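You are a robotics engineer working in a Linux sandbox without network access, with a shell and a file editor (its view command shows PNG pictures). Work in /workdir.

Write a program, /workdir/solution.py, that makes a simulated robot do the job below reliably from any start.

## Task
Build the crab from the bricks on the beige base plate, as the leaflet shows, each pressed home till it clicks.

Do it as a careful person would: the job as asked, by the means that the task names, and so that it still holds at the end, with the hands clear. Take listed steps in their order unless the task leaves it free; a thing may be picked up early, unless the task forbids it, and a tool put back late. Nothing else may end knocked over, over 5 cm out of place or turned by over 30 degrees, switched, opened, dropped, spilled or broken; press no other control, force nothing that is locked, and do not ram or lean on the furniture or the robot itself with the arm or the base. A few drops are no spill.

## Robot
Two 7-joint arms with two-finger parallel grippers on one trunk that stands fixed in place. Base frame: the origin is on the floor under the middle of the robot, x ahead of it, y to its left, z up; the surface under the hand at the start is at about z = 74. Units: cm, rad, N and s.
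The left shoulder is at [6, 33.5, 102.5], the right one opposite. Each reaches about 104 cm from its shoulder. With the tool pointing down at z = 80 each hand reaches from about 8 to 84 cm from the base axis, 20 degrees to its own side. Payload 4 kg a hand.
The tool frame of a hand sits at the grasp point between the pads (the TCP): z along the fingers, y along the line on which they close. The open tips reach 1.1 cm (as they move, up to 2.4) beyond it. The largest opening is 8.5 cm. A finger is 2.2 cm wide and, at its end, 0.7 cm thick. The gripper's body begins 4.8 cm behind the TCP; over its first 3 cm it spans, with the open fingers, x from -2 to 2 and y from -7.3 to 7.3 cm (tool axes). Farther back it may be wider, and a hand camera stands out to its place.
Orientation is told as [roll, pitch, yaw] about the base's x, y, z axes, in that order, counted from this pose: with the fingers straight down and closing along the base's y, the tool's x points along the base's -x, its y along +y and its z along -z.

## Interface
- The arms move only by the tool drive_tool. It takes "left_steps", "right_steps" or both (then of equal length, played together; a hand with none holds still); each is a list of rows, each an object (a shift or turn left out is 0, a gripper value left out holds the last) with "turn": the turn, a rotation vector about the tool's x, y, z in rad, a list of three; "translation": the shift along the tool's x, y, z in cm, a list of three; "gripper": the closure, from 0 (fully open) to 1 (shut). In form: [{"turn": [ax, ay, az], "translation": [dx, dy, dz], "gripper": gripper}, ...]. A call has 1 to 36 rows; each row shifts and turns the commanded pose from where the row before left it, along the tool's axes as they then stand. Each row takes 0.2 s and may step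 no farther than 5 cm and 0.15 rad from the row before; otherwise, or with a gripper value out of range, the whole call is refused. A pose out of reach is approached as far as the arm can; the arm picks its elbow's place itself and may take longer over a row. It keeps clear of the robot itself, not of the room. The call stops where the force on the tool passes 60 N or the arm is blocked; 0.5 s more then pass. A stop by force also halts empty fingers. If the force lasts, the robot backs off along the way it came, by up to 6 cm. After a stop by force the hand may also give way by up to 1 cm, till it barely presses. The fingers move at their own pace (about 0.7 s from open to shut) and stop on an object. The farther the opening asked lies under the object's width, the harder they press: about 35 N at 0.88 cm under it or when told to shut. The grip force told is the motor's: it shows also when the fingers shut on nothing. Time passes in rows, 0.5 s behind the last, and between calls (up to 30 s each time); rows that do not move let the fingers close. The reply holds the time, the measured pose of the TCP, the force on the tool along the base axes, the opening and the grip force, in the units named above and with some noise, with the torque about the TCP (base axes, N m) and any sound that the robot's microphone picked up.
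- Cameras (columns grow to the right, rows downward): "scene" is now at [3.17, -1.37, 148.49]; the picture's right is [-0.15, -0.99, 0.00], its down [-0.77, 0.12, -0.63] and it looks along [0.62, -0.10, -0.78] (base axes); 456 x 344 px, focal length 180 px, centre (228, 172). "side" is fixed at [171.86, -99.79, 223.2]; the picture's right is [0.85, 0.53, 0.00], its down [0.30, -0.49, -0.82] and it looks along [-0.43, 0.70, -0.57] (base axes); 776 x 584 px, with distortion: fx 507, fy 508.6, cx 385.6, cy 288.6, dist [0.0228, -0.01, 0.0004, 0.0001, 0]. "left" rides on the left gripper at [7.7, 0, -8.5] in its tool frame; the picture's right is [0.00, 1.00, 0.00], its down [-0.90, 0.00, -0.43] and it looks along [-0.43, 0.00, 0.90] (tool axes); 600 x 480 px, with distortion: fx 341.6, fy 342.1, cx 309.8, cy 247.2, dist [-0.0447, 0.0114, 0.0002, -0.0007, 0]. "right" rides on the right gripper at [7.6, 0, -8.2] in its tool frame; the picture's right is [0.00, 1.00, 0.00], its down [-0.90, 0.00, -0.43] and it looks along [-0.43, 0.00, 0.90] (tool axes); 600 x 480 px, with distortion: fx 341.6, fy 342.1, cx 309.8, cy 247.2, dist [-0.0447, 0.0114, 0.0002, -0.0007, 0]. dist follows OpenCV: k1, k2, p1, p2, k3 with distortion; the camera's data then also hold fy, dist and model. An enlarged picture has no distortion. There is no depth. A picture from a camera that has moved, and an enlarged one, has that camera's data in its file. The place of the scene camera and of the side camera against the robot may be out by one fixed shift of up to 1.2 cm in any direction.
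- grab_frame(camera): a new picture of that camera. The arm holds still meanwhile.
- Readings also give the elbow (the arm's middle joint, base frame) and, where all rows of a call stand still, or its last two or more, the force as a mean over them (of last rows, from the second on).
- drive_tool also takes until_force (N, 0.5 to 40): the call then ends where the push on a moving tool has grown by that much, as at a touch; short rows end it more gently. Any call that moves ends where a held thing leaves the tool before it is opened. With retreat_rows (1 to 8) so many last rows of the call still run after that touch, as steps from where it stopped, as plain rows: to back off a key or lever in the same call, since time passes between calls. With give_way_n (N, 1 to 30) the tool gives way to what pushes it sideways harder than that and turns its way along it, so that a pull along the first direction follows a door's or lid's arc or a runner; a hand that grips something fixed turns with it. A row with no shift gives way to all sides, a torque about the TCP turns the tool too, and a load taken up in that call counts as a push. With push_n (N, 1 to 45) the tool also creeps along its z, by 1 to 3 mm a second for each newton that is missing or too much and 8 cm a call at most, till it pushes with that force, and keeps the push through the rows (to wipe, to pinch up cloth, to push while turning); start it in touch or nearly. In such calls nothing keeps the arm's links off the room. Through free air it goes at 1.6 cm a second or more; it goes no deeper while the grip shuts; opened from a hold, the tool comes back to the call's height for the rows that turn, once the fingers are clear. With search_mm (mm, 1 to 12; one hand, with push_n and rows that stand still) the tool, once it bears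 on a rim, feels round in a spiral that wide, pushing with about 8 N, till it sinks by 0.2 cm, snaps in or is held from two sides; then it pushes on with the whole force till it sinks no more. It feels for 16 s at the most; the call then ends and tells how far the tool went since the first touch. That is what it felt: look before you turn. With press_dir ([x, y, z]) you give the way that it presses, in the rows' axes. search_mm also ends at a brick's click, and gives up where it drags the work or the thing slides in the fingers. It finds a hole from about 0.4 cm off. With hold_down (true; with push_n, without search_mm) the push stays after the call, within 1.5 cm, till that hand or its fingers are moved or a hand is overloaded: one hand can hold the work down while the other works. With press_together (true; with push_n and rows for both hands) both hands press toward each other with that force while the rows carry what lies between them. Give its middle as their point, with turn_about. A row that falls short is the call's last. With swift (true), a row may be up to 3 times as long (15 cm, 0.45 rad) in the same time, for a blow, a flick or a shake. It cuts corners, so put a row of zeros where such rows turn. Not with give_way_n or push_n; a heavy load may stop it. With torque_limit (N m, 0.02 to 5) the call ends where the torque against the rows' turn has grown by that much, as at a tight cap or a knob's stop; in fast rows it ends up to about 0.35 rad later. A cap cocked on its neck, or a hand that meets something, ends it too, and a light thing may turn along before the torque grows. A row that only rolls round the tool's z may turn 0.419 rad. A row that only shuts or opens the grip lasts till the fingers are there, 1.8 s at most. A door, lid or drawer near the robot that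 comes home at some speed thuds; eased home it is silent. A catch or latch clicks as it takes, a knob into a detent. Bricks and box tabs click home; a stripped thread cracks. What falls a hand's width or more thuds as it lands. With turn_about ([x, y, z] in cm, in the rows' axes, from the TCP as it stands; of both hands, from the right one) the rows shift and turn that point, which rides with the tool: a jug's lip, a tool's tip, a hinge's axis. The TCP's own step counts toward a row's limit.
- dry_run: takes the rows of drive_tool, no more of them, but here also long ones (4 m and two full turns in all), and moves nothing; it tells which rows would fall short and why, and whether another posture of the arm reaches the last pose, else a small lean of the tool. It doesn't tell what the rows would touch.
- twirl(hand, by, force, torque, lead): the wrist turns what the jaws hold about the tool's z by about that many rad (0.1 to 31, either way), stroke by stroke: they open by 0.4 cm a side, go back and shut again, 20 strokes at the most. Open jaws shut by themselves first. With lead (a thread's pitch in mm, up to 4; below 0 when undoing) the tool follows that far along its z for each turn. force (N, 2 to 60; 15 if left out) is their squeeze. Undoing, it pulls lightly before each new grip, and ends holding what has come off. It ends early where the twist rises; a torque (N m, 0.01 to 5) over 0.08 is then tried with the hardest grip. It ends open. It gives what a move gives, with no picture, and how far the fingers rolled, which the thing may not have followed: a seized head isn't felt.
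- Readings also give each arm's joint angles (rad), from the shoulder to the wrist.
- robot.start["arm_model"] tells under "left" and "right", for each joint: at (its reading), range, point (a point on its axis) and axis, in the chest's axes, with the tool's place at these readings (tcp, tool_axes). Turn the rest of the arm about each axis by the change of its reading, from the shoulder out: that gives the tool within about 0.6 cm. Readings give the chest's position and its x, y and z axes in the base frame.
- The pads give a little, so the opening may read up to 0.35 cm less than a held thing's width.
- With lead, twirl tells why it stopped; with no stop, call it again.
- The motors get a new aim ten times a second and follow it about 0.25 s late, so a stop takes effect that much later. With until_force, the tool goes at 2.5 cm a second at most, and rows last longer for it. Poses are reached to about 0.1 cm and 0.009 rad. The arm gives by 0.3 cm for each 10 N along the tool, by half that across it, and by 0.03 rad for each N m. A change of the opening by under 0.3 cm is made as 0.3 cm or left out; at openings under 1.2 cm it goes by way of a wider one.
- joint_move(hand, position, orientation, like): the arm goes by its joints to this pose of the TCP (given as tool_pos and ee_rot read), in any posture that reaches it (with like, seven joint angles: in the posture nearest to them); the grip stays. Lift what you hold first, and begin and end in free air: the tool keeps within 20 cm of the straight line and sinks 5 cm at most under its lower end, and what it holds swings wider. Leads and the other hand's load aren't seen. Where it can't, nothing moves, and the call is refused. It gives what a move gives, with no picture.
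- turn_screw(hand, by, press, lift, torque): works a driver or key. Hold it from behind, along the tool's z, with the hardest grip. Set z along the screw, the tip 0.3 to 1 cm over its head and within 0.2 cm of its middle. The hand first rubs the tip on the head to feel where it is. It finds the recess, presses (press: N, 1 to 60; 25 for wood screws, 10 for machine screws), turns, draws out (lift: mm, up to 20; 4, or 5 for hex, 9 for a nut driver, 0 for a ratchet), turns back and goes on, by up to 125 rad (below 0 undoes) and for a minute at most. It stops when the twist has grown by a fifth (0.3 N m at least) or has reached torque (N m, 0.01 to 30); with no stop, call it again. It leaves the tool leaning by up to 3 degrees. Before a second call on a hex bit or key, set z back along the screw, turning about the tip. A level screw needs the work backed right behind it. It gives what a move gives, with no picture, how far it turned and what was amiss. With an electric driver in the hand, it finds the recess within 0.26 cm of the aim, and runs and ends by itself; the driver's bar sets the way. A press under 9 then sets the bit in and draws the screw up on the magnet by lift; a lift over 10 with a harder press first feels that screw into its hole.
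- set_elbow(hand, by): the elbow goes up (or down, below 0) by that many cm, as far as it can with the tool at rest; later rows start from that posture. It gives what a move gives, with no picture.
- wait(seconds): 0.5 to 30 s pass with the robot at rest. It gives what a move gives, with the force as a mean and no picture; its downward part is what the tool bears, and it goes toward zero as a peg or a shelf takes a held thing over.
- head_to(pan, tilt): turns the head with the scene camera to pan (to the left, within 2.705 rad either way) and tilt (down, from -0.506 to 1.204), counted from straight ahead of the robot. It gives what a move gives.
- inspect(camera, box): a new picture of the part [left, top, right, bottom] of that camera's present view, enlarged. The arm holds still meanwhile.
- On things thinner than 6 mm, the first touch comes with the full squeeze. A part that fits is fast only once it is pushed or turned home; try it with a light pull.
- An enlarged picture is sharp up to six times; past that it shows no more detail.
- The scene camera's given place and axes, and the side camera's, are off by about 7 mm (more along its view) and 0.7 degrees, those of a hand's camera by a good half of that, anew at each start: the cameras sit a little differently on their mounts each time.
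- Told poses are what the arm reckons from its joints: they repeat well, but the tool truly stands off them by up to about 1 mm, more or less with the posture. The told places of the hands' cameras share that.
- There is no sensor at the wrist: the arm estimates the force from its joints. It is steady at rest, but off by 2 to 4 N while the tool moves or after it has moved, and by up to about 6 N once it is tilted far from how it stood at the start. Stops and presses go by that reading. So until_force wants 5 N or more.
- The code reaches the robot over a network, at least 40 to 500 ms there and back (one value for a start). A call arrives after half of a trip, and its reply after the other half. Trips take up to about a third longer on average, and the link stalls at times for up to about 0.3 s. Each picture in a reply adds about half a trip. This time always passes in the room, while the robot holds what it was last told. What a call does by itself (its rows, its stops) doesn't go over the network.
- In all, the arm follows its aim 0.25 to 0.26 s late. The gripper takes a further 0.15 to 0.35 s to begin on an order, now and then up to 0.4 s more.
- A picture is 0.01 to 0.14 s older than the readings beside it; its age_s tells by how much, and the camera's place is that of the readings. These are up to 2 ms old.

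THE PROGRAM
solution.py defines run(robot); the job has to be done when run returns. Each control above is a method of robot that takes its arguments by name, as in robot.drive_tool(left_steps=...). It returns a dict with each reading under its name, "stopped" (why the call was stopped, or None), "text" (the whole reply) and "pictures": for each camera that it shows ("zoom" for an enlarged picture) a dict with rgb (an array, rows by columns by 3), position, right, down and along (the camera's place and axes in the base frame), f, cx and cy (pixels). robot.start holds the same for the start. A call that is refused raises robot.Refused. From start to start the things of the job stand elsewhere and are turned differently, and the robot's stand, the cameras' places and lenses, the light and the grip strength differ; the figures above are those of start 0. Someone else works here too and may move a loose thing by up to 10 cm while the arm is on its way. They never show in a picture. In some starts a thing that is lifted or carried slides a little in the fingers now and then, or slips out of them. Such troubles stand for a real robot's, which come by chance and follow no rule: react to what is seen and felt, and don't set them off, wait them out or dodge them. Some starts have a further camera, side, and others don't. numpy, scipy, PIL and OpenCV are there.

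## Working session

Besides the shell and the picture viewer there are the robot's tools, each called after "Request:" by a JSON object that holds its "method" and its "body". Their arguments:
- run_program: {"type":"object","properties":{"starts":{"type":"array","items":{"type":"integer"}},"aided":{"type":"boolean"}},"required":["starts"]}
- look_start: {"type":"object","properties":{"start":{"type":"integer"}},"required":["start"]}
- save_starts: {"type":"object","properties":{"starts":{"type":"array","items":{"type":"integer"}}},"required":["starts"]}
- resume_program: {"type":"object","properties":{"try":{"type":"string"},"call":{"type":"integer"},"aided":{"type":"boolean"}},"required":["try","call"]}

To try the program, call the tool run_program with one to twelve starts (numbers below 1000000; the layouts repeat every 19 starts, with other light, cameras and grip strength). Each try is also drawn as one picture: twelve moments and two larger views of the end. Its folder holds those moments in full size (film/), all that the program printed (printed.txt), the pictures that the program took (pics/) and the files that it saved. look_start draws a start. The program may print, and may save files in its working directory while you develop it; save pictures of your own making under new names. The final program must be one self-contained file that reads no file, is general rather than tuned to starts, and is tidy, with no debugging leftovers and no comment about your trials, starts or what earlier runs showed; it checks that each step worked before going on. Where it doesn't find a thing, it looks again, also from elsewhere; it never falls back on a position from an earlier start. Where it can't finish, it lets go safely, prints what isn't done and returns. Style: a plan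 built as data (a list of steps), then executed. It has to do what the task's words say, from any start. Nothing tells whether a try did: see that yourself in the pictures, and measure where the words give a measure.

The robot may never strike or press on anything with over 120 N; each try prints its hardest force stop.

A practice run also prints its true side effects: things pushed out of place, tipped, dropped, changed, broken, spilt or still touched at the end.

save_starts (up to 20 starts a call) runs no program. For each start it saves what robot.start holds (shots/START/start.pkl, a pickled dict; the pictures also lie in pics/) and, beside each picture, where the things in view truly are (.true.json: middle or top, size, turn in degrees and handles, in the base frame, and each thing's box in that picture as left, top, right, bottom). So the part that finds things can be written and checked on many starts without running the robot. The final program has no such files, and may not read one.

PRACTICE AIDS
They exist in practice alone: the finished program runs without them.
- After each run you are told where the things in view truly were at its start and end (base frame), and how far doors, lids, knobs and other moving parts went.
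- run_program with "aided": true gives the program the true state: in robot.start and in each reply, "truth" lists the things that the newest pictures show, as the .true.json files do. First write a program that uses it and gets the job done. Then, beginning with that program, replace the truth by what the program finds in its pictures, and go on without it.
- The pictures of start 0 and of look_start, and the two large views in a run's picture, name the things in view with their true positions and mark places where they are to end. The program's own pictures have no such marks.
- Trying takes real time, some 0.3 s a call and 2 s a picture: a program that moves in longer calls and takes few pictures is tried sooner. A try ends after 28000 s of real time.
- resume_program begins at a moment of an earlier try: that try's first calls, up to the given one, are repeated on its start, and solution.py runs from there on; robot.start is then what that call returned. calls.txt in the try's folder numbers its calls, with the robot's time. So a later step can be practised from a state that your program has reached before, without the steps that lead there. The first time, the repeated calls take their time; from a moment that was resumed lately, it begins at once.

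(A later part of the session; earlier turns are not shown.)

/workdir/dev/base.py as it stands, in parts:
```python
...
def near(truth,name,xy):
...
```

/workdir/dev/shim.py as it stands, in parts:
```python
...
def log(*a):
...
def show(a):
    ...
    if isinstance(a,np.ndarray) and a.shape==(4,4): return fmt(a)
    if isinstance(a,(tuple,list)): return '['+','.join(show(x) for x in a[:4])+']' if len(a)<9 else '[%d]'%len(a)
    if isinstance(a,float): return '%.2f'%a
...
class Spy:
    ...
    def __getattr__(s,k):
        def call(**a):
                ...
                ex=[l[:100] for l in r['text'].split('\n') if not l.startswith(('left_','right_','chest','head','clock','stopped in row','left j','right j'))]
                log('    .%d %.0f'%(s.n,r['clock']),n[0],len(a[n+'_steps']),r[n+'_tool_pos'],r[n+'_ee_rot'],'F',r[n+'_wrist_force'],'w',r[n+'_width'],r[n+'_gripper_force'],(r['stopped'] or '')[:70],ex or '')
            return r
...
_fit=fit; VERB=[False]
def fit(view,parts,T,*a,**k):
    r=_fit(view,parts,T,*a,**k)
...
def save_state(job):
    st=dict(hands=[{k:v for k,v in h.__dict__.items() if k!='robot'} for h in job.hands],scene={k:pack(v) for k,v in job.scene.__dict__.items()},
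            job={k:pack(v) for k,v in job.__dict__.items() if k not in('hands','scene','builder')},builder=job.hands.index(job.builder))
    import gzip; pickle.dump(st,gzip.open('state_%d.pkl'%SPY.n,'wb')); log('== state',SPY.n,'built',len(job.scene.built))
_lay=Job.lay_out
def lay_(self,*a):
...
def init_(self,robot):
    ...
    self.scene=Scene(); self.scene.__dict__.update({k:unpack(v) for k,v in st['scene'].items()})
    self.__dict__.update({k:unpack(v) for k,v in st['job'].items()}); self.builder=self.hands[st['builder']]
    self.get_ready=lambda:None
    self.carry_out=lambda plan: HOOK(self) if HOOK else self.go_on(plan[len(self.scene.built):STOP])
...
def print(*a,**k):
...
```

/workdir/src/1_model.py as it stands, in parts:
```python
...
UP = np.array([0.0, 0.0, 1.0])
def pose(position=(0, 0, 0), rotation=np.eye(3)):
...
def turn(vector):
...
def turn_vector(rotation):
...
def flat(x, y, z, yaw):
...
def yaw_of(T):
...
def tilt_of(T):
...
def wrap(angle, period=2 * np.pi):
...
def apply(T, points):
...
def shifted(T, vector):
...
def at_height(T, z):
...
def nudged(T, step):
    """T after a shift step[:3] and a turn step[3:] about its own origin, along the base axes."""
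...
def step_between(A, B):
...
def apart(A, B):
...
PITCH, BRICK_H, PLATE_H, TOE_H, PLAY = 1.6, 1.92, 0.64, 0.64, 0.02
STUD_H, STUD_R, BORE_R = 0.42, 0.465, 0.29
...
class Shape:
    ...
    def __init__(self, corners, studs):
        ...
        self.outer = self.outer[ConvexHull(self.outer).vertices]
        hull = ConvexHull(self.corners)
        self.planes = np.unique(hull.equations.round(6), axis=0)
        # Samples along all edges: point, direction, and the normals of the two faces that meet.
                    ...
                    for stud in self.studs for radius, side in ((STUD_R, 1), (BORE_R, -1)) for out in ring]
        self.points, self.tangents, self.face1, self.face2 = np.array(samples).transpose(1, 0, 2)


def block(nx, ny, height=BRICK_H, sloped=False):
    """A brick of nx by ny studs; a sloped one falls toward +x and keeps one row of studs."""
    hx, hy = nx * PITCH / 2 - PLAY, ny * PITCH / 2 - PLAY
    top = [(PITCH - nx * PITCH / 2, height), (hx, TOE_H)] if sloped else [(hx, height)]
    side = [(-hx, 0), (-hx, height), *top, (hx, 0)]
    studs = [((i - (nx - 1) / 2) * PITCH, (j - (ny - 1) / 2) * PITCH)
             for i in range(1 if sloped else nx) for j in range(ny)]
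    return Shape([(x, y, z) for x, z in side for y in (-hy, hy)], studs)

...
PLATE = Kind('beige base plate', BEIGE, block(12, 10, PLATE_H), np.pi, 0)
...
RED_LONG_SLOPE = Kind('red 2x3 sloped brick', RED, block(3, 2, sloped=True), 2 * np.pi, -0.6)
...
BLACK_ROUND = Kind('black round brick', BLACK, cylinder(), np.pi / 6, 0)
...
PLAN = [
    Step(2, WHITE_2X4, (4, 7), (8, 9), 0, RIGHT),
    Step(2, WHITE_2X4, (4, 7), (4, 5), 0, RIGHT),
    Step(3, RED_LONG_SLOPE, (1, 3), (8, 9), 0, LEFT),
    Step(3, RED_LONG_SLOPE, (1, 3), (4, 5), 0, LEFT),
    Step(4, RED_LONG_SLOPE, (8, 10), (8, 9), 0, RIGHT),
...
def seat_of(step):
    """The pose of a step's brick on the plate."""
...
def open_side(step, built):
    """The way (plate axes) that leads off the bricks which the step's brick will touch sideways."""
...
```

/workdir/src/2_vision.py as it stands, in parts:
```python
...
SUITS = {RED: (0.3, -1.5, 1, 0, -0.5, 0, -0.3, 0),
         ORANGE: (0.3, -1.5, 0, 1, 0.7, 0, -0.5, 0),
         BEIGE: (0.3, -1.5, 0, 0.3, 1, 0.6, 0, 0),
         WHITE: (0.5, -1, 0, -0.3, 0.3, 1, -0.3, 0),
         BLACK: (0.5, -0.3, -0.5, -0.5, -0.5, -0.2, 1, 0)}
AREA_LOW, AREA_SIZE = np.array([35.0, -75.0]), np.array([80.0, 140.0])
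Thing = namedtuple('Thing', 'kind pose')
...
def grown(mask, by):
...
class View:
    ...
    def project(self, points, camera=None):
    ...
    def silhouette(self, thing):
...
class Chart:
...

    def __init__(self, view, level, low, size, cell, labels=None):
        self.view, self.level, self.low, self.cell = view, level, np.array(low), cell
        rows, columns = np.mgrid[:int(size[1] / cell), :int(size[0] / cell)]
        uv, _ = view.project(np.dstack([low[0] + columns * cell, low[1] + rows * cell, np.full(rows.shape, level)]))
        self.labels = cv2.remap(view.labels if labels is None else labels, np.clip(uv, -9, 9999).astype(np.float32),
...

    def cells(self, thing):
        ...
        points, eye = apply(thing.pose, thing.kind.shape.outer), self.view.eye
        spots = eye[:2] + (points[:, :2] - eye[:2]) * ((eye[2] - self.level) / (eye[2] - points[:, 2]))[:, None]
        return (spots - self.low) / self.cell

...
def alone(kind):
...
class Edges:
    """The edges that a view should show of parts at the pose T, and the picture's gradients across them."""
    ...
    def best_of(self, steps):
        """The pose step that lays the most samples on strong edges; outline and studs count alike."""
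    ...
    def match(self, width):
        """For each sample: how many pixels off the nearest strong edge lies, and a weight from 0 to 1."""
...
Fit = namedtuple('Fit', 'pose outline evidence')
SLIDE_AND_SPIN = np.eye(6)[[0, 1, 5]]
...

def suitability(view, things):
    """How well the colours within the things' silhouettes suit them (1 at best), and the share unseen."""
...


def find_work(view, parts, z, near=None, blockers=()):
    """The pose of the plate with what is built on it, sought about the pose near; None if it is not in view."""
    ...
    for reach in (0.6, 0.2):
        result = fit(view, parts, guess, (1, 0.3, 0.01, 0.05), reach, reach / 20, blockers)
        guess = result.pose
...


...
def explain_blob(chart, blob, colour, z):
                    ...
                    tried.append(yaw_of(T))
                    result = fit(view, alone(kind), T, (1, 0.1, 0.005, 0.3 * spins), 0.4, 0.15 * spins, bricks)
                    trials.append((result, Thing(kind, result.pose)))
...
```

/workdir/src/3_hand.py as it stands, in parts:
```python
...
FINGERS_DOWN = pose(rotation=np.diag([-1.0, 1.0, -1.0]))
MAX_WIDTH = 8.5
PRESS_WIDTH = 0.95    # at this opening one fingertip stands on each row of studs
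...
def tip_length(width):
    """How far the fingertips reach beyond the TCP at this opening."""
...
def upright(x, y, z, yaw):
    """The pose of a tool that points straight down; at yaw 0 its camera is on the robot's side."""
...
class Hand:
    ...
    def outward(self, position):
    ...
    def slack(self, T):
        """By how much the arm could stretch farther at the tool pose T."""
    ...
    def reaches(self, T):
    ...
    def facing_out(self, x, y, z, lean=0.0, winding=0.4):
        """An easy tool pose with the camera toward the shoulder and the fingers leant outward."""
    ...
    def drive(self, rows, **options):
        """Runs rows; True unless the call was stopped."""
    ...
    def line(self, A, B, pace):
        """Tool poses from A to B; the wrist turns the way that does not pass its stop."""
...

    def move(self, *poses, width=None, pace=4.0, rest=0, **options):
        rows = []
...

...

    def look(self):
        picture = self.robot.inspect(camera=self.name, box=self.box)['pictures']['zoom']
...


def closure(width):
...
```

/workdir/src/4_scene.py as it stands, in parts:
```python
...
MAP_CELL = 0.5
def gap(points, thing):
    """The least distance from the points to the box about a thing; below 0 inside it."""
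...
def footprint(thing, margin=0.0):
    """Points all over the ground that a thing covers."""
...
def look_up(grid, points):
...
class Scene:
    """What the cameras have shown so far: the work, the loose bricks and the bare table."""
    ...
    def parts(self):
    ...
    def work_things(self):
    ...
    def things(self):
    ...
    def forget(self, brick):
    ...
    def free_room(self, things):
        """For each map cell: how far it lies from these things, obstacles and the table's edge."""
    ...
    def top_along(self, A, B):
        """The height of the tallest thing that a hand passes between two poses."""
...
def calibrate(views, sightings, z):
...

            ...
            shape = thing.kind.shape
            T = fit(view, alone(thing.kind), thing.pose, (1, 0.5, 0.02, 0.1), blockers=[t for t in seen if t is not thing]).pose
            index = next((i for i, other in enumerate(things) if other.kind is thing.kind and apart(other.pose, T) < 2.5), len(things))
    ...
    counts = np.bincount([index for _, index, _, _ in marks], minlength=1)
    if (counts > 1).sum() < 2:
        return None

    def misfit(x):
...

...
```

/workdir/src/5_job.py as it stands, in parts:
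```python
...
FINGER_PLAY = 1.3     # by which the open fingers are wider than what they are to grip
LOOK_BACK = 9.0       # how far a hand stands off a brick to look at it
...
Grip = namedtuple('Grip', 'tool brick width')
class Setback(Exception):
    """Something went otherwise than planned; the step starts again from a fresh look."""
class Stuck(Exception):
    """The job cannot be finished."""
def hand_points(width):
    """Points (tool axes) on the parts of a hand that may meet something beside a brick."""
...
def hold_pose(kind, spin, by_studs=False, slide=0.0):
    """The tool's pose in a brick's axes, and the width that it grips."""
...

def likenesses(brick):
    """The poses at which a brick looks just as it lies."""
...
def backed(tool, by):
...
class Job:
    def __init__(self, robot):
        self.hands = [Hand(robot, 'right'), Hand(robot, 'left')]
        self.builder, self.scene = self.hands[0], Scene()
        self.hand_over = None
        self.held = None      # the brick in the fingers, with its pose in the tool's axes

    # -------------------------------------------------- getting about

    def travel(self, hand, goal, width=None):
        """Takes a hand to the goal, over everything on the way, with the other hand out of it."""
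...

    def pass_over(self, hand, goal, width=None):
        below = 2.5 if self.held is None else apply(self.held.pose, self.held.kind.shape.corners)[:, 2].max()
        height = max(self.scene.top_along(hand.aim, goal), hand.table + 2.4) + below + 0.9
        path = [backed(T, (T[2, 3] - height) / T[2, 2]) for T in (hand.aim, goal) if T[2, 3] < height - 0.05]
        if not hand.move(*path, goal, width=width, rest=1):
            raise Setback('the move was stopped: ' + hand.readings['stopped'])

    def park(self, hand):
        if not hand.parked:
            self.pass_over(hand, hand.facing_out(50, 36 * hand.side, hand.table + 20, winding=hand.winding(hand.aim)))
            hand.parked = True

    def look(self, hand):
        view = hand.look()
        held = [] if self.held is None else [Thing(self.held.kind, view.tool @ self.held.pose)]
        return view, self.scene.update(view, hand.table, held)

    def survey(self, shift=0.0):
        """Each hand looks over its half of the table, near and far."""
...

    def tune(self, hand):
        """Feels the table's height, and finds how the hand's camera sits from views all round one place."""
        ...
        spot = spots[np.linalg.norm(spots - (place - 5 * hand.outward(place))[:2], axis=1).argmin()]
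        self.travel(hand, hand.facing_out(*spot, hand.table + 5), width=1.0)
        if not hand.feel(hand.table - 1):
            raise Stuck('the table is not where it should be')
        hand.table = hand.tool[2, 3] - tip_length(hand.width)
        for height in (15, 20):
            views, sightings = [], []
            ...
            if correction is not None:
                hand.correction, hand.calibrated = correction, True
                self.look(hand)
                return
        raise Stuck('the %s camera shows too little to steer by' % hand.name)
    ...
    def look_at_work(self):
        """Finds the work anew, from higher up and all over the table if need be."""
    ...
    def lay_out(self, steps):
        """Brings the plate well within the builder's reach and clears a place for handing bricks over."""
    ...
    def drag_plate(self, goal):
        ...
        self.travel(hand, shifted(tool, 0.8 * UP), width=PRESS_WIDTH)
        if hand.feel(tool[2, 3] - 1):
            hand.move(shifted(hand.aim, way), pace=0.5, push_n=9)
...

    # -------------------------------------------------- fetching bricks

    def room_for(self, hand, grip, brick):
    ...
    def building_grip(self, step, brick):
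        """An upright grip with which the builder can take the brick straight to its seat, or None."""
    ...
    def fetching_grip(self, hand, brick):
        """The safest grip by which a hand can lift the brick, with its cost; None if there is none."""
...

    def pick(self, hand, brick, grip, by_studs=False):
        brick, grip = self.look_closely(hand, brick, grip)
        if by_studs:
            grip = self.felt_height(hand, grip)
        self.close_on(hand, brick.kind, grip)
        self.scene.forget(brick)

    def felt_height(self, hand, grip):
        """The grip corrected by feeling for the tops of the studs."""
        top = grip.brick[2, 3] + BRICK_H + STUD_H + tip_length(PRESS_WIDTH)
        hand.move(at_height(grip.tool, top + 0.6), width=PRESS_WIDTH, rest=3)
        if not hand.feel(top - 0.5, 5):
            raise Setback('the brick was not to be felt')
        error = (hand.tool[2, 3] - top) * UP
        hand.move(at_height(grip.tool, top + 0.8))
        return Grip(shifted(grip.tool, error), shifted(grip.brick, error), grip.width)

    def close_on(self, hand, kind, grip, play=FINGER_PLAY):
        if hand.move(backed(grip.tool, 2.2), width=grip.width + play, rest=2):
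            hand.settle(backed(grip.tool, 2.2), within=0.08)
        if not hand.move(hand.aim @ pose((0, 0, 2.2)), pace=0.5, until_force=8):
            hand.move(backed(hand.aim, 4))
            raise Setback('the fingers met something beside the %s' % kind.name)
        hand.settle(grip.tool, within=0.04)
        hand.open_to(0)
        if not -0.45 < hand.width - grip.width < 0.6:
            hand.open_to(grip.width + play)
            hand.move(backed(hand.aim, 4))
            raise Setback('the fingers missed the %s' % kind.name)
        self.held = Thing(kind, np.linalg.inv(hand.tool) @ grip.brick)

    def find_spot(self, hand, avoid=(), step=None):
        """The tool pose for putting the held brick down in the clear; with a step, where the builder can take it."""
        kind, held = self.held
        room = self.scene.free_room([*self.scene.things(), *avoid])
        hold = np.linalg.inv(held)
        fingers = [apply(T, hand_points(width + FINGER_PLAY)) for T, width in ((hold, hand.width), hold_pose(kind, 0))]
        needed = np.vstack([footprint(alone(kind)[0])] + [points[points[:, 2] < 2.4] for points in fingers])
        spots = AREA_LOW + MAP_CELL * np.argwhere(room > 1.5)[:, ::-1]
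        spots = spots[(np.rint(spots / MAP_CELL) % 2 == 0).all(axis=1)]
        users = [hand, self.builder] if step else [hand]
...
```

```bash
cd /workdir
python - <<'E'
import re
s=open('src/2_vision.py').read()
a=s.index('def fit('); b=s.index('def suitability')
s=s[:a]+'''def fit(views, parts, T, leeway, reach=0.0, twist=0.0, blockers=(), ways=SLIDE_AND_SPIN):
    """Lays the parts' edges on those of the views, starting from T.

    It first tries shifts up to reach along the first two ways and turns up to twist about the third.
    leeway tells how far T may be off along and about its own axes.
    """
    start, axes = T, np.kron(np.eye(2), T[:3, :3])
    stiffness = axes @ np.diag(np.maximum(leeway, 1e-4) ** -2.0) @ axes.T
    if reach:
        sweep = twist * max(kind.shape.radius for kind, _ in parts)
        edges = Edges(views[0], parts, T, blockers, 1.5 * reach + sweep)
        if edges.count >= 20:
            shifts = np.linspace(-reach, reach, 2 * int(reach / 0.06) + 1)
            turns = np.linspace(-twist, twist, 2 * int(sweep / 0.08) + 1) if sweep > 0.08 else [0]
            T = nudged(T, edges.best_of(np.stack(np.meshgrid(shifts, shifts, turns), axis=-1).reshape(-1, 3) @ ways))
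    for width in (0.1, 0.07, 0.05, 0.04, 0.04, 0.04):
        sets = [Edges(view, parts, T, blockers, 2.5 * width) for view in views]
        sets = [(edges.jacobian, edges.body, *edges.match(width)) for edges in sets if edges.count >= 20]
        if not sets:
            return Fit(T, 0.0, 0.0)
        jacobian, body, offset, weight = (np.concatenate(column) for column in zip(*sets))
        weighted = jacobian.T * weight / 4
        T = nudged(T, np.linalg.solve(weighted @ jacobian + stiffness, weighted @ offset - stiffness @ step_between(start, T)))
    return Fit(T, weight[body].sum() / max(body.sum(), 20), (weight - 0.4).sum())


def level(sideways, height, tilt, yaw):
    """The leeway of a thing that stands level."""
    return sideways, sideways, height, tilt, tilt, yaw


'''+s[b:]
s=s.replace("fit(view, parts, guess, (1, 0.3, 0.01, 0.05), reach","fit([view], parts, guess, level(1, 0.3, 0.01, 0.05), reach")
s=s.replace("fit(view, alone(kind), T, (1, 0.1, 0.005, 0.3 * spins), 0.4","fit([view], alone(kind), T, level(1, 0.1, 0.005, 0.3 * spins), 0.4")
s=s.replace("    def __init__(self, view, level, low, size, cell, labels=None):\n        self.view, self.level, self.low, self.cell = view, level, np.array(low), cell","    def __init__(self, view, z, low, size, cell, labels=None):\n        self.view, self.z, self.low, self.cell = view, z, np.array(low), cell").replace("np.full(rows.shape, level)","np.full(rows.shape, z)").replace("eye[2] - self.level","eye[2] - self.z")
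s+='''

def heights(things, low, cell, count, z):
    """A square map of the height at which something laid on the things would rest."""
    ys, xs = np.mgrid[:count, :count] * cell
    ground = np.full(xs.shape, z, np.float32)
    for kind, T in things:
        local = apply(np.linalg.inv(T), np.dstack([xs + low[0], ys + low[1], np.full(xs.shape, T[2, 3])]))
        roofs = kind.shape.planes[kind.shape.planes[:, 2] > 0.1]
        top = (-(local[..., :2] @ roofs[:, :2].T + roofs[:, 3]) / roofs[:, 2]).min(axis=2)
        top += STUD_H * (top > kind.shape.size[2] - STUD_H - 0.01)
        ground = np.where((abs(local[..., :2]) < kind.shape.size[:2] - 0.2).all(axis=2), np.maximum(ground, T[2, 3] + top), ground)
    return ground


def unexplained(view, colour, known):
    """A score for each pixel: above 0 where it has the colour, though no known thing accounts for it."""
    score = np.array(SUITS[colour], np.float32)[view.labels]
    for thing in known:
        inside = grown(view.silhouette(thing), 1)
        suits = np.array(SUITS[thing.kind.colour], np.float32)[view.labels]
        score[inside & (suits >= score)] = -0.5 if thing.kind is PLATE else 0 if thing.kind.colour == colour else -0.3
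    return score


def find_stray(views, kind, near, known, z):
    """A brick that rests in any attitude near a place; None if nothing there looks like it.

    Many trial poses, each let down on the known things, climb toward the best match of colours and
    edges in all views; the best of them, also turned over, are then fitted exactly.
    """
    shape, random = kind.shape, np.random.default_rng(0)
    cell, count = 0.15, 240
    low = near[:2] - cell * count / 2
    ground = heights(known, low, cell, count, z)
    middle = shape.size * UP / 2
    rim = np.r_[:shape.body_samples:max(1, shape.body_samples // 90), shape.body_samples:len(shape.points):8]
    skin, normals, areas = shape.skin(random, 90)
    pictures = []
    for view in views:
        gx, gy = (cv2.Sobel(view.smooth, cv2.CV_32F, *order) / 8 for order in ((1, 0), (0, 1)))
        tensor = np.dstack([(gx * gx).sum(axis=2), (gx * gy).sum(axis=2), (gy * gy).sum(axis=2)])
        tensor /= (tensor[..., 0] + tensor[..., 2] + 60)[..., None]
        layers = np.dstack([unexplained(view, kind.colour, known), tensor * ~view.covered[..., None]])
        pictures.append(np.pad(cv2.GaussianBlur(layers, (0, 0), 1.2), ((1, 1), (1, 1), (0, 0))))

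    def judge(xy, rotations):
        """The middles of the trial bricks once let down, and their merits."""
        def turned(vectors):
            return vectors.astype(np.float32) @ rotations.transpose(0, 2, 1).astype(np.float32)

        def read(view, picture, points):
            uv = np.clip(np.rint(view.project(points)[0]).astype(int) + 1, 0, np.array(picture.shape[1::-1]) - 1)
            return picture[uv[..., 1], uv[..., 0]]

        edge, faces = turned(shape.points[rim] - middle), turned(normals)
        cells = np.clip(np.rint((edge[..., :2] + (xy - low)[:, None]) / cell).astype(int), 0, count - 1)
        centres = np.c_[xy, (ground[cells[..., 1], cells[..., 0]] - edge[..., 2]).max(axis=1)]
        edge, surface = edge + centres[:, None], turned(skin - middle) + centres[:, None]
        merit = 0
        for view, picture in zip(views, pictures):
            sight = (view.eye - centres) / np.linalg.norm(view.eye - centres, axis=1)[:, None]
            merit += (np.maximum(faces @ sight[..., None], 0)[..., 0] * read(view, picture, surface)[..., 0]) @ areas
            local = (sight[:, None] @ rotations)[:, 0]
            front1, front2 = local @ shape.face1[rim].T > 0, local @ shape.face2[rim].T > 0
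            shown = front1 | (front2 & (rim < shape.body_samples))
            along = view.project(edge + 0.01 * turned(shape.tangents[rim]))[0] - view.project(edge)[0]
            tx, ty = np.moveaxis(along / (np.linalg.norm(along, axis=2)[..., None] + 1e-9), 2, 0)
            _, xx, xy_, yy = np.moveaxis(read(view, picture, edge), 2, 0)
            merit += (shown * (ty * ty * xx - 2 * tx * ty * xy_ + tx * tx * yy - 0.15)).mean(axis=1) * areas.sum() * 0.6
        return centres, merit

    def judge_all(xy, turns):
        results = [judge(xy[i:i + 1500], turns[i:i + 1500].as_matrix()) for i in range(0, len(xy), 1500)]
        return (np.concatenate(column) for column in zip(*results))

    trials = 24000
    lying = Rotation.concatenate([Rotation.align_vectors([-UP], [plane[:3]])[0] for plane in shape.planes] + [Rotation.identity()] * 3)
    turns = Rotation.from_rotvec(random.normal(0, 0.4, (trials, 3)) * (random.random((trials, 1)) < 0.4)) * \\
        Rotation.from_rotvec(random.uniform(-np.pi, np.pi, (trials, 1)) * UP) * lying[random.integers(len(lying), size=trials)]
    centres, merit = judge_all(near[:2] + random.normal(0, 3.5, (trials, 2)), turns)
    for spread, keep in zip(np.geomspace(0.7, 0.08, 14), np.geomspace(600, 60, 14).astype(int)):
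        best = np.argsort(-merit)[:keep]
        parents = np.repeat(best, 6000 // keep)
        jolts = random.normal(0, spread, (len(parents), 5)) * (random.random((len(parents), 5)) < 0.6)
        jolts[::6000 // keep] = 0
        turns = Rotation.from_rotvec(jolts[:, 2:] / (shape.radius + 0.5)) * turns[parents]
        centres, merit = judge_all(centres[parents, :2] + jolts[:, :2], turns)
        winners = merit.reshape(keep, -1).argmax(axis=1) + np.arange(keep) * (6000 // keep)
        centres, merit, turns = centres[winners], merit[winners], turns[winners]

    starts = []
    for i in np.argsort(-merit):
        T = pose(centres[i], turns[i].as_matrix())
        if len(starts) < 6 and all(np.linalg.norm(step_between(T, other)) > 0.5 for other in starts):
            starts.append(T)
    flips = [np.eye(3)] + [turn(np.pi * axis) for axis in np.eye(3)]
    results = [fit(views, alone(kind), T @ pose(rotation=flip) @ pose(-middle), (0.5, 0.5, 0.5, 0.15, 0.15, 0.15 * (kind is not BLACK_ROUND)),
                   blockers=known) for T in starts for flip in flips]
    result = max(results, key=lambda result: result.evidence)
    brick = Thing(kind, result.pose)
    suits = np.mean([suitability(view, [brick])[0] for view in views])
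    return brick if result.outline > 0.45 and suits > 0.2 else None
'''
open('src/2_vision.py','w').write(s)

s=open('src/1_model.py').read()
s=s.replace('''        hull = ConvexHull(self.corners)
''','''        self.hull = hull = ConvexHull(self.corners)
''')
s=s.replace('''.transpose(1, 0, 2)

''','''.transpose(1, 0, 2)

    def skin(self, random, count):
        """Points strewn over the body's faces, with their normals and the area that each stands for."""
        triangles = self.corners[self.hull.simplices]
        areas = np.linalg.norm(np.cross(*(triangles[:, 1:] - triangles[:, :1]).transpose(1, 0, 2)), axis=1) / 2
        faces = np.searchsorted(np.cumsum(areas), (np.arange(count) + 0.5) / count * areas.sum())
        points = (random.dirichlet((1, 1, 1), count)[..., None] * triangles[faces]).sum(axis=1)
        return points, self.hull.equations[faces, :3], np.full(count, areas.sum() / count)

''',1)
open('src/1_model.py','w').write(s)

s=open('src/4_scene.py').read()
s=s.replace("fit(view, alone(thing.kind), thing.pose, (1, 0.5, 0.02, 0.1),","fit([view], alone(thing.kind), thing.pose, level(1, 0.5, 0.02, 0.1),")
s=s.replace("""    if (counts > 1).sum() < 2:
        return None
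""","""    if sum(len(points) for _, index, points, _ in marks if counts[index] > 1) < 60:
        return None
""")
open('src/4_scene.py','w').write(s)

s=open('src/3_hand.py').read()
a=s.index('    def move(self'); b=s.index('    def look(self')
s=s[:a]+'''    def move(self, *stages, width=None, pace=4.0, rest=0, **options):
        """Goes through the stages: tool poses, or openings to wait for. width is taken on the way."""
        rows = []
        for stage in stages:
            if np.isscalar(stage):
                rows.append({'gripper': closure(stage)})
                continue
            for T in self.line(self.aim, stage, pace):
                step = np.linalg.inv(self.aim) @ T
                rows.append({'translation': step[:3, 3].tolist(), 'turn': turn_vector(step[:3, :3]).tolist()})
                self.aim = T
        if width is not None:
            rows[0]['gripper'] = closure(width)
        return self.drive(rows + [{}] * rest, **options)

    def aim_for(self, goal):
        """The aim that brings the tool to a goal nearby, allowing for how far it now stands off its aim."""
        step = step_between(self.tool, goal)
        return nudged(self.aim, np.r_[step[:3], step[3:] * (np.linalg.norm(step[3:]) > 0.006)])

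    def feel(self, goal, beyond, force=5.0):
        """Comes straight down on the goal and at most this far beyond it; True if it met something."""
        aim, self.idle_force = self.aim_for(goal), self.force
        return not self.move(at_height(aim, self.aim[2, 3] - 0.1), shifted(aim, -beyond * UP), pace=0.35, until_force=force)

    def push(self, limit, then, travel=1.0):
        """From a light touch, pushes down till a brick clicks, the force reaches the limit or the tool has gone this far.

        The arm sags outward under load, so the aim is drawn toward the shoulder as it goes down.
        """
        touch, stand = self.aim, self.tool
        for _ in range(8):
            force = self.force - self.idle_force
            if self.clicked or force[2] > limit - 3 or stand[2, 3] - self.tool[2, 3] > travel:
                break
            depth = min((limit - force[2]) / 16, 0.7)
            sideways = 0.012 * force * (1, 1, 0) - 0.36 * depth * self.outward(stand[:3, 3])
            self.move(shifted(self.aim, sideways - depth * UP), pace=0.4, rest=2)
        relaxed = at_height(touch, self.tool[2, 3] + 0.05)
        self.move(relaxed, *(stage if np.isscalar(stage) else shifted(relaxed, stage) for stage in then), pace=1.5)

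'''+s[b:]
open('src/3_hand.py','w').write(s)
E
python - <<'E'
s=open('/workdir/src/5_job.py').read()
def sub(a,b,new):
    global s
    i=s.index(a); j=s.index(b,i) if b else len(s)
    s=s[:i]+new+s[j:]
sub("    def __init__(self, robot):","    # -------------------------------------------------- getting about",'''    def __init__(self, robot):
        self.hands = [Hand(robot, 'right'), Hand(robot, 'left')]
        self.builder, self.scene = self.hands[0], Scene()
        self.hand_over = None
        self.holder = self.held = None      # the hand with a brick, and that brick in the tool's axes
        self.strays = []                    # bricks that got away, each where it was last known

''')
sub("    def pass_over(","    def park(",'''    def pass_over(self, hand, goal, width=None):
        below = apply(self.held.pose, self.held.kind.shape.corners)[:, 2].max() + 0.3 if hand is self.holder else 2.5
        height = max(self.scene.top_along(hand.aim, goal), hand.table + 1.5) + below + 0.8
        path = [backed(T, (T[2, 3] - height) / T[2, 2]) for T in (hand.aim, goal) if T[2, 3] < height - 0.05]
        arrived = hand.move(*path, goal, width=width, rest=1)
        self.check_hold()
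        if not arrived:
            raise Setback('the %s hand was stopped on its way' % hand.name)

    def check_hold(self):
        if self.holder and self.holder.width < 1.0:
            self.strays.append(Thing(self.held.kind, self.holder.tool @ self.held.pose))
            self.holder = self.held = None
            raise Setback('the %s slipped out of the fingers' % self.strays[-1].kind.name)

''')
sub("        held = [] if self.held is None else","        return view, self","        held = [Thing(self.held.kind, view.tool @ self.held.pose)] if hand is self.holder else []\n")
sub("    def survey(","    def tune(",'''    def survey(self, shift=0.0, views=3):
        """Each hand looks over its half of the table, near and far."""
        for hand in sorted(self.hands, key=lambda hand: hand.parked):
            for x, y, lean in ((56, 20 + shift, 0.0), (72, 28 - shift, 0.2), (70, 8 + shift, 0.3))[:views]:
                self.travel(hand, hand.facing_out(x, y * hand.side, hand.table + 24, lean), width=MAX_WIDTH)
                self.look(hand)

    # -------------------------------------------------- getting ready

    def get_ready(self):
        for shift, views in ((0, 1), (0, 3), (8, 3), (-8, 3)):
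            self.survey(shift, views)
            if self.scene.work is not None:
                break
        else:
            raise Stuck('the base plate is not to be seen')
        self.builder = min(self.hands, key=lambda hand: np.linalg.norm(hand.shoulder - self.scene.work[:3, 3]))
        for hand in sorted(self.hands, key=lambda hand: hand.parked):
            self.tune(hand)
        self.scene.bricks = []
        self.survey()

''')
s=s.replace("        if not hand.feel(hand.table - 1):","        if not hand.feel(hand.tool, 6):")
s=s.replace("self.travel(hand, hand.facing_out(*spot, hand.table + 5), width=1.0)","self.travel(hand, hand.facing_out(*spot, hand.table + 4.5), width=1.0)")
s=s.replace("for height in (15, 20):","for height in (16, 21):").replace("""hand.correction, hand.calibrated = correction, True
                self.look(hand)
""","""hand.correction, hand.calibrated = correction, True
""")
sub("        if hand.feel(tool[2, 3] - 1):","    # -------------------------------------------------- fetching",'''        if hand.feel(tool, 1):
            hand.move(shifted(hand.aim, way), pace=0.5, push_n=9)
        hand.move(shifted(hand.aim, 3 * UP), rest=1)
        hand.aim = hand.tool
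        self.look_at_work()

''')
sub("    def pick(",None,'''    def pick(self, hand, brick, grip, by_studs=False):
        brick, grip = self.look_closely(hand, brick, grip)
        if by_studs:
            grip = self.felt_height(hand, grip)
        self.close_on(hand, brick.kind, grip)
        self.scene.forget(brick)

    def felt_height(self, hand, grip):
        """The grip corrected by feeling for the tops of the studs."""
        top = at_height(grip.tool, grip.brick[2, 3] + BRICK_H + STUD_H + tip_length(PRESS_WIDTH))
        hand.move(shifted(top, 0.7 * UP), width=PRESS_WIDTH, rest=2)
        if not hand.feel(top, 0.4):
            raise Setback('the brick was not to be felt')
        error = (hand.tool - top)[2, 3] * UP
        hand.move(shifted(top, UP))
        return Grip(shifted(grip.tool, error), shifted(grip.brick, error), grip.width)

    def close_on(self, hand, kind, grip, play=FINGER_PLAY):
        hand.move(backed(grip.tool, 2.4), width=grip.width + play, rest=2)
        aim = hand.aim_for(grip.tool)
        if not hand.move(backed(aim, 2.2), aim, pace=0.5, until_force=8):
            hand.move(backed(hand.aim, 4))
            raise Setback('the fingers met something beside the %s' % kind.name)
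        hand.move(0)
        if not -0.45 < hand.width - grip.width < 0.6:
            hand.move(grip.width + play, backed(hand.aim, 4))
            raise Setback('the fingers missed the %s' % kind.name)
        # The pads centre the brick between them and square it up, unless they caught it askew.
        held = np.linalg.inv(hand.tool) @ grip.brick
        across = max((*held[:3, :3].T, *-held[:3, :3].T), key=lambda axis: axis[1])
        squaring = np.cross(across, (0, 1, 0)) * (1 if hand.width < grip.width + 0.1 else 0.5)
        held = nudged(held, np.r_[0, 0, 0, squaring])
        self.holder, self.held = hand, Thing(kind, shifted(held, (0, -apply(held, kind.shape.size * UP / 2)[1], 0)))

    def find_spot(self, hand, held, width, avoid=(), step=None):
        """The tool pose for putting a held brick down in the clear; with a step, where the builder can take it."""
        room = self.scene.free_room([*self.scene.things(), *avoid])
        hold = np.linalg.inv(held.pose)
        fingers = [apply(T, hand_points(w + FINGER_PLAY)) for T, w in ((hold, width), hold_pose(held.kind, 0))]
        needed = np.vstack([footprint(alone(held.kind)[0])] + [points[points[:, 2] < 2.4] for points in fingers])
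        spots = AREA_LOW + 2 * MAP_CELL * np.argwhere(room[::2, ::2] > 1.5)[:, ::-1]
        farthest = np.max([np.linalg.norm(spots - user.shoulder[:2], axis=1) for user in (hand, self.builder if step else hand)], axis=0)
        spots, farthest = spots[farthest < 70], farthest[farthest < 70]
        detour = np.linalg.norm(spots - (self.scene.work if step else hand.aim)[:2, 3], axis=1)
        options = []
        for yaw in np.arange(12) * np.pi / 6:
            margin = look_up(room, spots[:, None] + apply(flat(0, 0, 0, yaw), needed)[:, :2]).min(axis=1, initial=9)
            merit = np.minimum(margin, 2.5) - 0.02 * detour - 0.1 * np.maximum(farthest - 66, 0)
            for i in np.argsort(-merit)[:4]:
                T = flat(*spots[i], hand.table, yaw)
                grip = Grip(T @ hold, T, width)
                if margin[i] > 0.7 and hand.reaches(backed(grip.tool, 4)) and self.room_for(hand, grip, None) > 0.3 and \\
                        (step is None or self.building_grip(step, Thing(held.kind, T))):
                    options.append((merit[i] - 0.1 * abs(hand.winding(grip.tool) - hand.winding(hand.aim)), grip.tool))
        return max(options, key=lambda option: option[0], default=(0, None))[1]

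    def put_down(self, avoid=(), step=None):
        hand = self.holder
        for tool in (self.find_spot(hand, self.held, hand.width, avoid, step), self.find_spot(hand, self.held, hand.width)):
            if tool is not None:
                self.travel(hand, shifted(tool, 1.5 * UP))
                hand.feel(tool, 0.5)
                self.check_hold()
                return self.let_go()
        raise Stuck('there is no room to put a brick down')

    def let_go(self):
        hand, kind, T = self.holder, self.held.kind, self.holder.tool @ self.held.pose
        self.holder = self.held = None
        hand.move(hand.width + FINGER_PLAY, backed(hand.aim, 3))
        self.scene.bricks.append(Thing(kind, flat(*T[:2, 3], hand.table, yaw_of(T))))

    def set_aside(self, brick, avoid=()):
        self.pick(*self.best_fetch([brick]))
        self.put_down([*avoid, self.hand_over])

    def bricks_of(self, kind):
        for shift in (0, 8, -8, None):
            bricks = [brick for brick in self.scene.bricks if brick.kind is kind]
            if bricks:
                return sorted(bricks, key=lambda brick: apart(brick.pose, self.hand_over.pose))
            if shift is not None:
                self.survey(shift)
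        raise Stuck('no %s is to be seen' % kind.name)

    def take(self, step):
        """Ends with the step's brick in the builder's hand, by way of the table where it lies awkwardly."""
        for _ in range(5):
            bricks = self.bricks_of(step.kind)
            for brick in bricks:
                grip = self.building_grip(step, brick)
                if grip:
                    return self.pick(self.builder, brick, grip, step.by_studs)
            hand, brick, grip = self.best_fetch(bricks)
            others = [other for other in self.scene.bricks if other is not brick]
            held = Thing(brick.kind, np.linalg.inv(grip.tool) @ grip.brick)
            fingers = apply(grip.tool, hand_points(grip.width + FINGER_PLAY))
            if others and min(gap(fingers, other) for other in others) < 0:
                self.set_aside(min(others, key=lambda other: gap(fingers, other)), [brick])
            elif others and self.find_spot(hand, held, grip.width, step=step) is None:
                self.set_aside(min(others, key=lambda other: apart(other.pose, self.hand_over.pose)))
            else:
                self.pick(hand, brick, grip)
                self.put_down(step=step)
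        raise Setback('the %s is not yet within reach' % step.kind.name)

    # -------------------------------------------------- bricks that got away

    def views_round(self, hand, place):
        views = []
        for winding in sorted((0.5, 2.6, 4.7), reverse=bool(hand.winding(hand.aim) > 2.6)):
            T = hand.facing_out(*place[:2], hand.table + 14, winding=winding)
            self.travel(hand, shifted(T, hand.outward(place) * min(hand.slack(T) - 1, 0)), width=MAX_WIDTH)
            views.append(self.look(hand)[0])
        return views

    def recover(self):
        kind, last = self.strays[-1]
        hand = min(self.hands, key=lambda hand: np.linalg.norm(hand.shoulder - last[:3, 3]))
        before = sum(brick.kind is kind for brick in self.scene.bricks)
        views = self.views_round(hand, last[:3, 3])
        if sum(brick.kind is kind for brick in self.scene.bricks) <= before:
            brick = find_stray(views, kind, last[:3, 3], self.scene.things(), hand.table)
            if brick is None or tilt_of(brick.pose) > 0.3:
                raise Stuck('stray')
            cost, grip = self.fetching_grip(hand, brick)
            self.travel(hand, backed(grip.tool, LOOK_BACK))
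            self.close_on(hand, kind, grip)
            self.strays.pop()
            return self.put_down()
        self.strays.pop()

    # -------------------------------------------------- building

    def sight(self, step, first):
        """Measures the held brick and the work in one picture; returns the tool pose that seats the brick."""
        hand, (kind, held) = self.builder, self.held
        view = hand.look()
        ways = np.array([np.r_[view.tool[:3, 0], 0, 0, 0], np.r_[view.tool[:3, 2], 0, 0, 0], np.r_[0, 0, 0, view.tool[:3, 1]]])
        leeway = np.array([0.08, 0.1, 0.06, 0.003, 0.008, 0.004 * (kind is not BLACK_ROUND)]) * (1 if first else 0.3)
        expected = view.tool @ held
        result = fit([view], alone(kind), expected, leeway, blockers=self.scene.work_things())
        widely = fit([view], alone(kind), expected, leeway, 0.6, 0.12, self.scene.work_things(), ways)
        if result.outline < 0.4 or (widely.evidence > 1.25 * result.evidence + 5 and
                                    np.linalg.norm(step_between(result.pose, widely.pose) * (1, 1, 1, 5, 5, 5)) > 0.2):
            raise Setback('the %s has slid in the fingers' % kind.name)
        brick = Thing(kind, result.pose)
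        if first:
            work = find_work(view, self.scene.parts(), hand.table, self.scene.work, [brick])
        else:
            result = fit([view], self.scene.parts(), self.scene.work, level(0.3, 0.1, 0.004, 0.02), 0.2, 0.01, [brick])
            work = result.pose if result.outline > 0.45 else None
        if work is None or apart(work, self.scene.work) > 1.5:
            raise Setback('the base plate is not where it was seen')
        self.scene.work, self.held = work, Thing(kind, np.linalg.inv(view.tool) @ brick.pose)
        return work @ seat_of(step) @ np.linalg.inv(self.held.pose)

    def set_on_seat(self, step):
        """Sets the held brick on its studs, pushes it as far as the grip allows, and lets go."""
        hand = self.builder
        seat = self.scene.work @ seat_of(step)
        tool = seat @ np.linalg.inv(self.held.pose)
        rise = (self.scene.top_along(seat, seat) + 1.0 - seat[2, 3]) * UP
        self.travel(hand, shifted(tool, rise))
        aside = 0.2 * self.scene.work[:3, :3] @ open_side(step, self.scene.built)
        aim = hand.aim_for(shifted(self.sight(step, True), aside))
        if not hand.move(shifted(aim, rise - 0.2 * UP), shifted(aim, (STUD_H + 0.6) * UP), pace=0.5, until_force=8):
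            self.check_hold()
            raise Setback('the %s met something over its seat' % step.kind.name)
        tool, hand.clicked = self.sight(step, False), False
        for tries_left in (2, 1, 0):
            hand.feel(tool, 0.2)
            self.check_hold()
            if hand.clicked or apart(hand.tool, tool) < 0.065 or not tries_left:
                break
            hand.move(shifted(hand.aim, 0.7 * UP))
        self.holder = self.held = None
        hand.push(10 if step.by_studs else 30, then=(hand.width + 0.9, 3 * UP), travel=0.45)

    def press_home(self, step, x, height):
        """Presses on the brick with the fingertips, which stand at x along it."""
        hand = self.builder
        seat = self.scene.work @ seat_of(step)
        width = PRESS_WIDTH if len(step.kind.shape.studs) > 1 else 0
        spin = np.pi * (abs(wrap(yaw_of(hand.aim @ FINGERS_DOWN) - yaw_of(seat))) > np.pi / 2)
        tool = seat @ upright(x, 0, height + tip_length(width), spin)
        hand.move(width, shifted(tool, 1.1 * UP))
        hand.feel(tool, 0.4)
        hand.push(52, then=(3 * UP,))

    def check_seat(self, step):
        """How far the brick stands off its seat, along and about the seat's axes; None if it is not there."""
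        view = self.builder.look()
        brick = Thing(step.kind, self.scene.work @ seat_of(step))
        work = find_work(view, [*self.scene.parts(), Thing(step.kind, seat_of(step))], self.builder.table, self.scene.work)
        if work is None:
            return None
        self.scene.work, seat = work, work @ seat_of(step)
        result = fit([view], alone(step.kind), seat, level(0.3, 0.3, 0.05, 0.05 * (step.kind is not BLACK_ROUND)), 0.25, 0.03, self.scene.work_things())
        return step_between(np.eye(4), np.linalg.inv(seat) @ result.pose) if result.outline > 0.4 else None

    def build(self, step):
        hand = self.builder
        self.take(step)
        self.set_on_seat(step)
        for x, height in press_places(step.kind):
            if not hand.clicked:
                self.press_home(step, x, height)
        hand.move(shifted(hand.aim, 2 * UP), width=6.0, rest=2)
        self.check_seat(step)
        if not hand.clicked:
            raise Stuck('no click')
        self.scene.built.append(step)

    def carry_out(self, plan):
        self.get_ready()
        self.go_on(plan)

    def go_on(self, plan):
        for index, step in enumerate(plan):
            for _ in range(6):
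                try:
                    if self.holder:
                        self.put_down(step=step)
                    while self.strays:
                        self.recover()
                    self.lay_out(plan[index:])
                    self.build(step)
                    break
                except Setback as setback:
                    print('step %d: %s' % (step.number, setback))
            else:
                raise Stuck('step %d failed again and again' % step.number)


def run(robot):
    job = Job(robot)
    try:
        job.carry_out(PLAN)
    except Stuck as reason:
        print('not finished:', reason)
''')
s=s.replace('''def likenesses(''','''def press_places(kind):
    """Where along a brick, and how high, the fingertips press it: as near over its middle as its top allows."""
    on_studs = (kind.shape.studs[:, 0].mean() + 0.5 * bool(kind.hold), kind.shape.size[2])
    return [(0.9, BRICK_H - 0.25), on_studs] if kind is RED_LONG_SLOPE else [on_studs]


def likenesses(''')
open('/workdir/src/5_job.py','w').write(s)
s=open('/workdir/dev/shim.py').read()
s=s.replace("    if isinstance(a,(tuple,list))","    if isinstance(a,np.ndarray): return str(a.round(3))\n    if isinstance(a,(tuple,list))")
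s=s.replace("for k,v in job.__dict__.items() if k not in('hands','scene','builder')}","for k,v in job.__dict__.items() if k not in('hands','scene','builder','holder')},holder=job.holder and job.hands.index(job.holder)")
s=s.replace("self.builder=self.hands[st['builder']]","self.builder=self.hands[st['builder']]\n    self.holder=None if st.get('holder') is None else self.hands[st['holder']]; self.__dict__.setdefault('strays',[])")
s=s.replace("_lay=Job.lay_out","_rec=Job.recover\ndef rec_(self,*a):\n    save_state(self); return _rec(self,*a)\nJob.recover=rec_\n_fs=find_stray\ndef find_stray(*a):\n    r=_fs(*a); log('  stray',show(r),r and r.pose[2,:3].round(2)); return r\n_lay=Job.lay_out")
s=s.replace("(r['stopped'] or '')[:70],ex or '')","(r['stopped'] or '').split('hand): ')[-1][:28],*ex)")
open('/workdir/dev/shim.py','w').write(s)
E
python dev/build.py dev/shim.py; python -c "import solution"
```

```text
(no output)
```

Request:
{"method": "run_program", "body": {"starts": [6]}}

```text
start 6: the program ran to its end; ended at 351 s after 195 calls; force stops 0; side effects: none; picture: runs/015_start6/film.png
truly, at the start (base frame, cm): beige base plate middle [65.8, -11.0, 74.5], turned -88.0 degrees; white two-by-four brick middle [71.2, 27.8, 75.2], turned 85.0 degrees; white two-by-four brick middle [71.7, 11.1, 75.2], turned -91.0 degrees; red two-by-three sloped brick middle [58.9, -38.6, 75.2], turned -101.0 degrees; red two-by-three sloped brick middle [78.0, 18.7, 75.2], turned -94.0 degrees; red two-by-three sloped brick middle [78.4, -26.3, 75.2], turned 104.0 degrees; red two-by-three sloped brick middle [65.2, -38.9, 75.2], turned -76.0 degrees; orange two-by-four brick middle [84.6, 10.0, 75.2], turned -57.0 degrees; orange two-by-four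 brick middle [57.3, 6.2, 75.2], turned 61.0 degrees; orange two-by-two sloped brick middle [59.6, -28.0, 75.2], turned 64.0 degrees; orange two-by-two sloped brick middle [71.1, 19.7, 75.2], turned -98.0 degrees; red two-by-six brick middle [72.0, -31.1, 75.2], turned -91.0 degrees; red two-by-six brick middle [66.5, -28.0, 75.2], turned -94.0 degrees; red two-by-six brick middle [64.9, 14.6, 75.2], turned -75.0 degrees; red two-by-four brick middle [86.7, 20.2, 75.2], turned 107.0 degrees; red two-by-four sloped brick middle [63.8, 29.2, 75.2], turned 4.0 degrees
truly, at the end (base frame, cm): beige base plate middle [61.2, -9.7, 74.5], turned -92.0 degrees; white two-by-four brick middle [67.6, -9.9, 75.8], turned -92.0 degrees; white two-by-four brick middle [61.2, -9.7, 75.8], turned 88.0 degrees; red two-by-three sloped brick middle [67.7, -4.3, 75.8], turned 88.0 degrees; red two-by-three sloped brick middle [78.0, 18.7, 75.2], turned -94.0 degrees; red two-by-three sloped brick middle [67.4, -15.5, 75.9], turned -92.0 degrees; red two-by-three sloped brick middle [61.4, -4.1, 75.8], turned 88.0 degrees; orange two-by-four brick middle [84.6, 10.0, 75.2], turned -57.0 degrees; orange two-by-four brick middle [57.3, 6.2, 75.2], turned 61.0 degrees; orange two-by-two sloped brick middle [59.6, -28.0, 75.2], turned 64.0 degrees; orange two-by-two sloped brick middle [71.1, 19.7, 75.2], turned -98.0 degrees; red two-by-six brick middle [72.0, -31.1, 75.2], turned -91.0 degrees; red two-by-six brick middle [66.5, -28.0, 75.2], turned -94.0 degrees; red two-by-six brick middle [64.9, 14.6, 75.2], turned -75.0 degrees; red two-by-four brick middle [86.7, 20.2, 75.2], turned 107.0 degrees; red two-by-four sloped brick middle [63.8, 29.2, 75.2], turned 4.0 degrees
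step 2: the white 2x4 brick is not where it was seen
step 4: the red 2x3 sloped brick has slid in the fingers
not finished: no click
```

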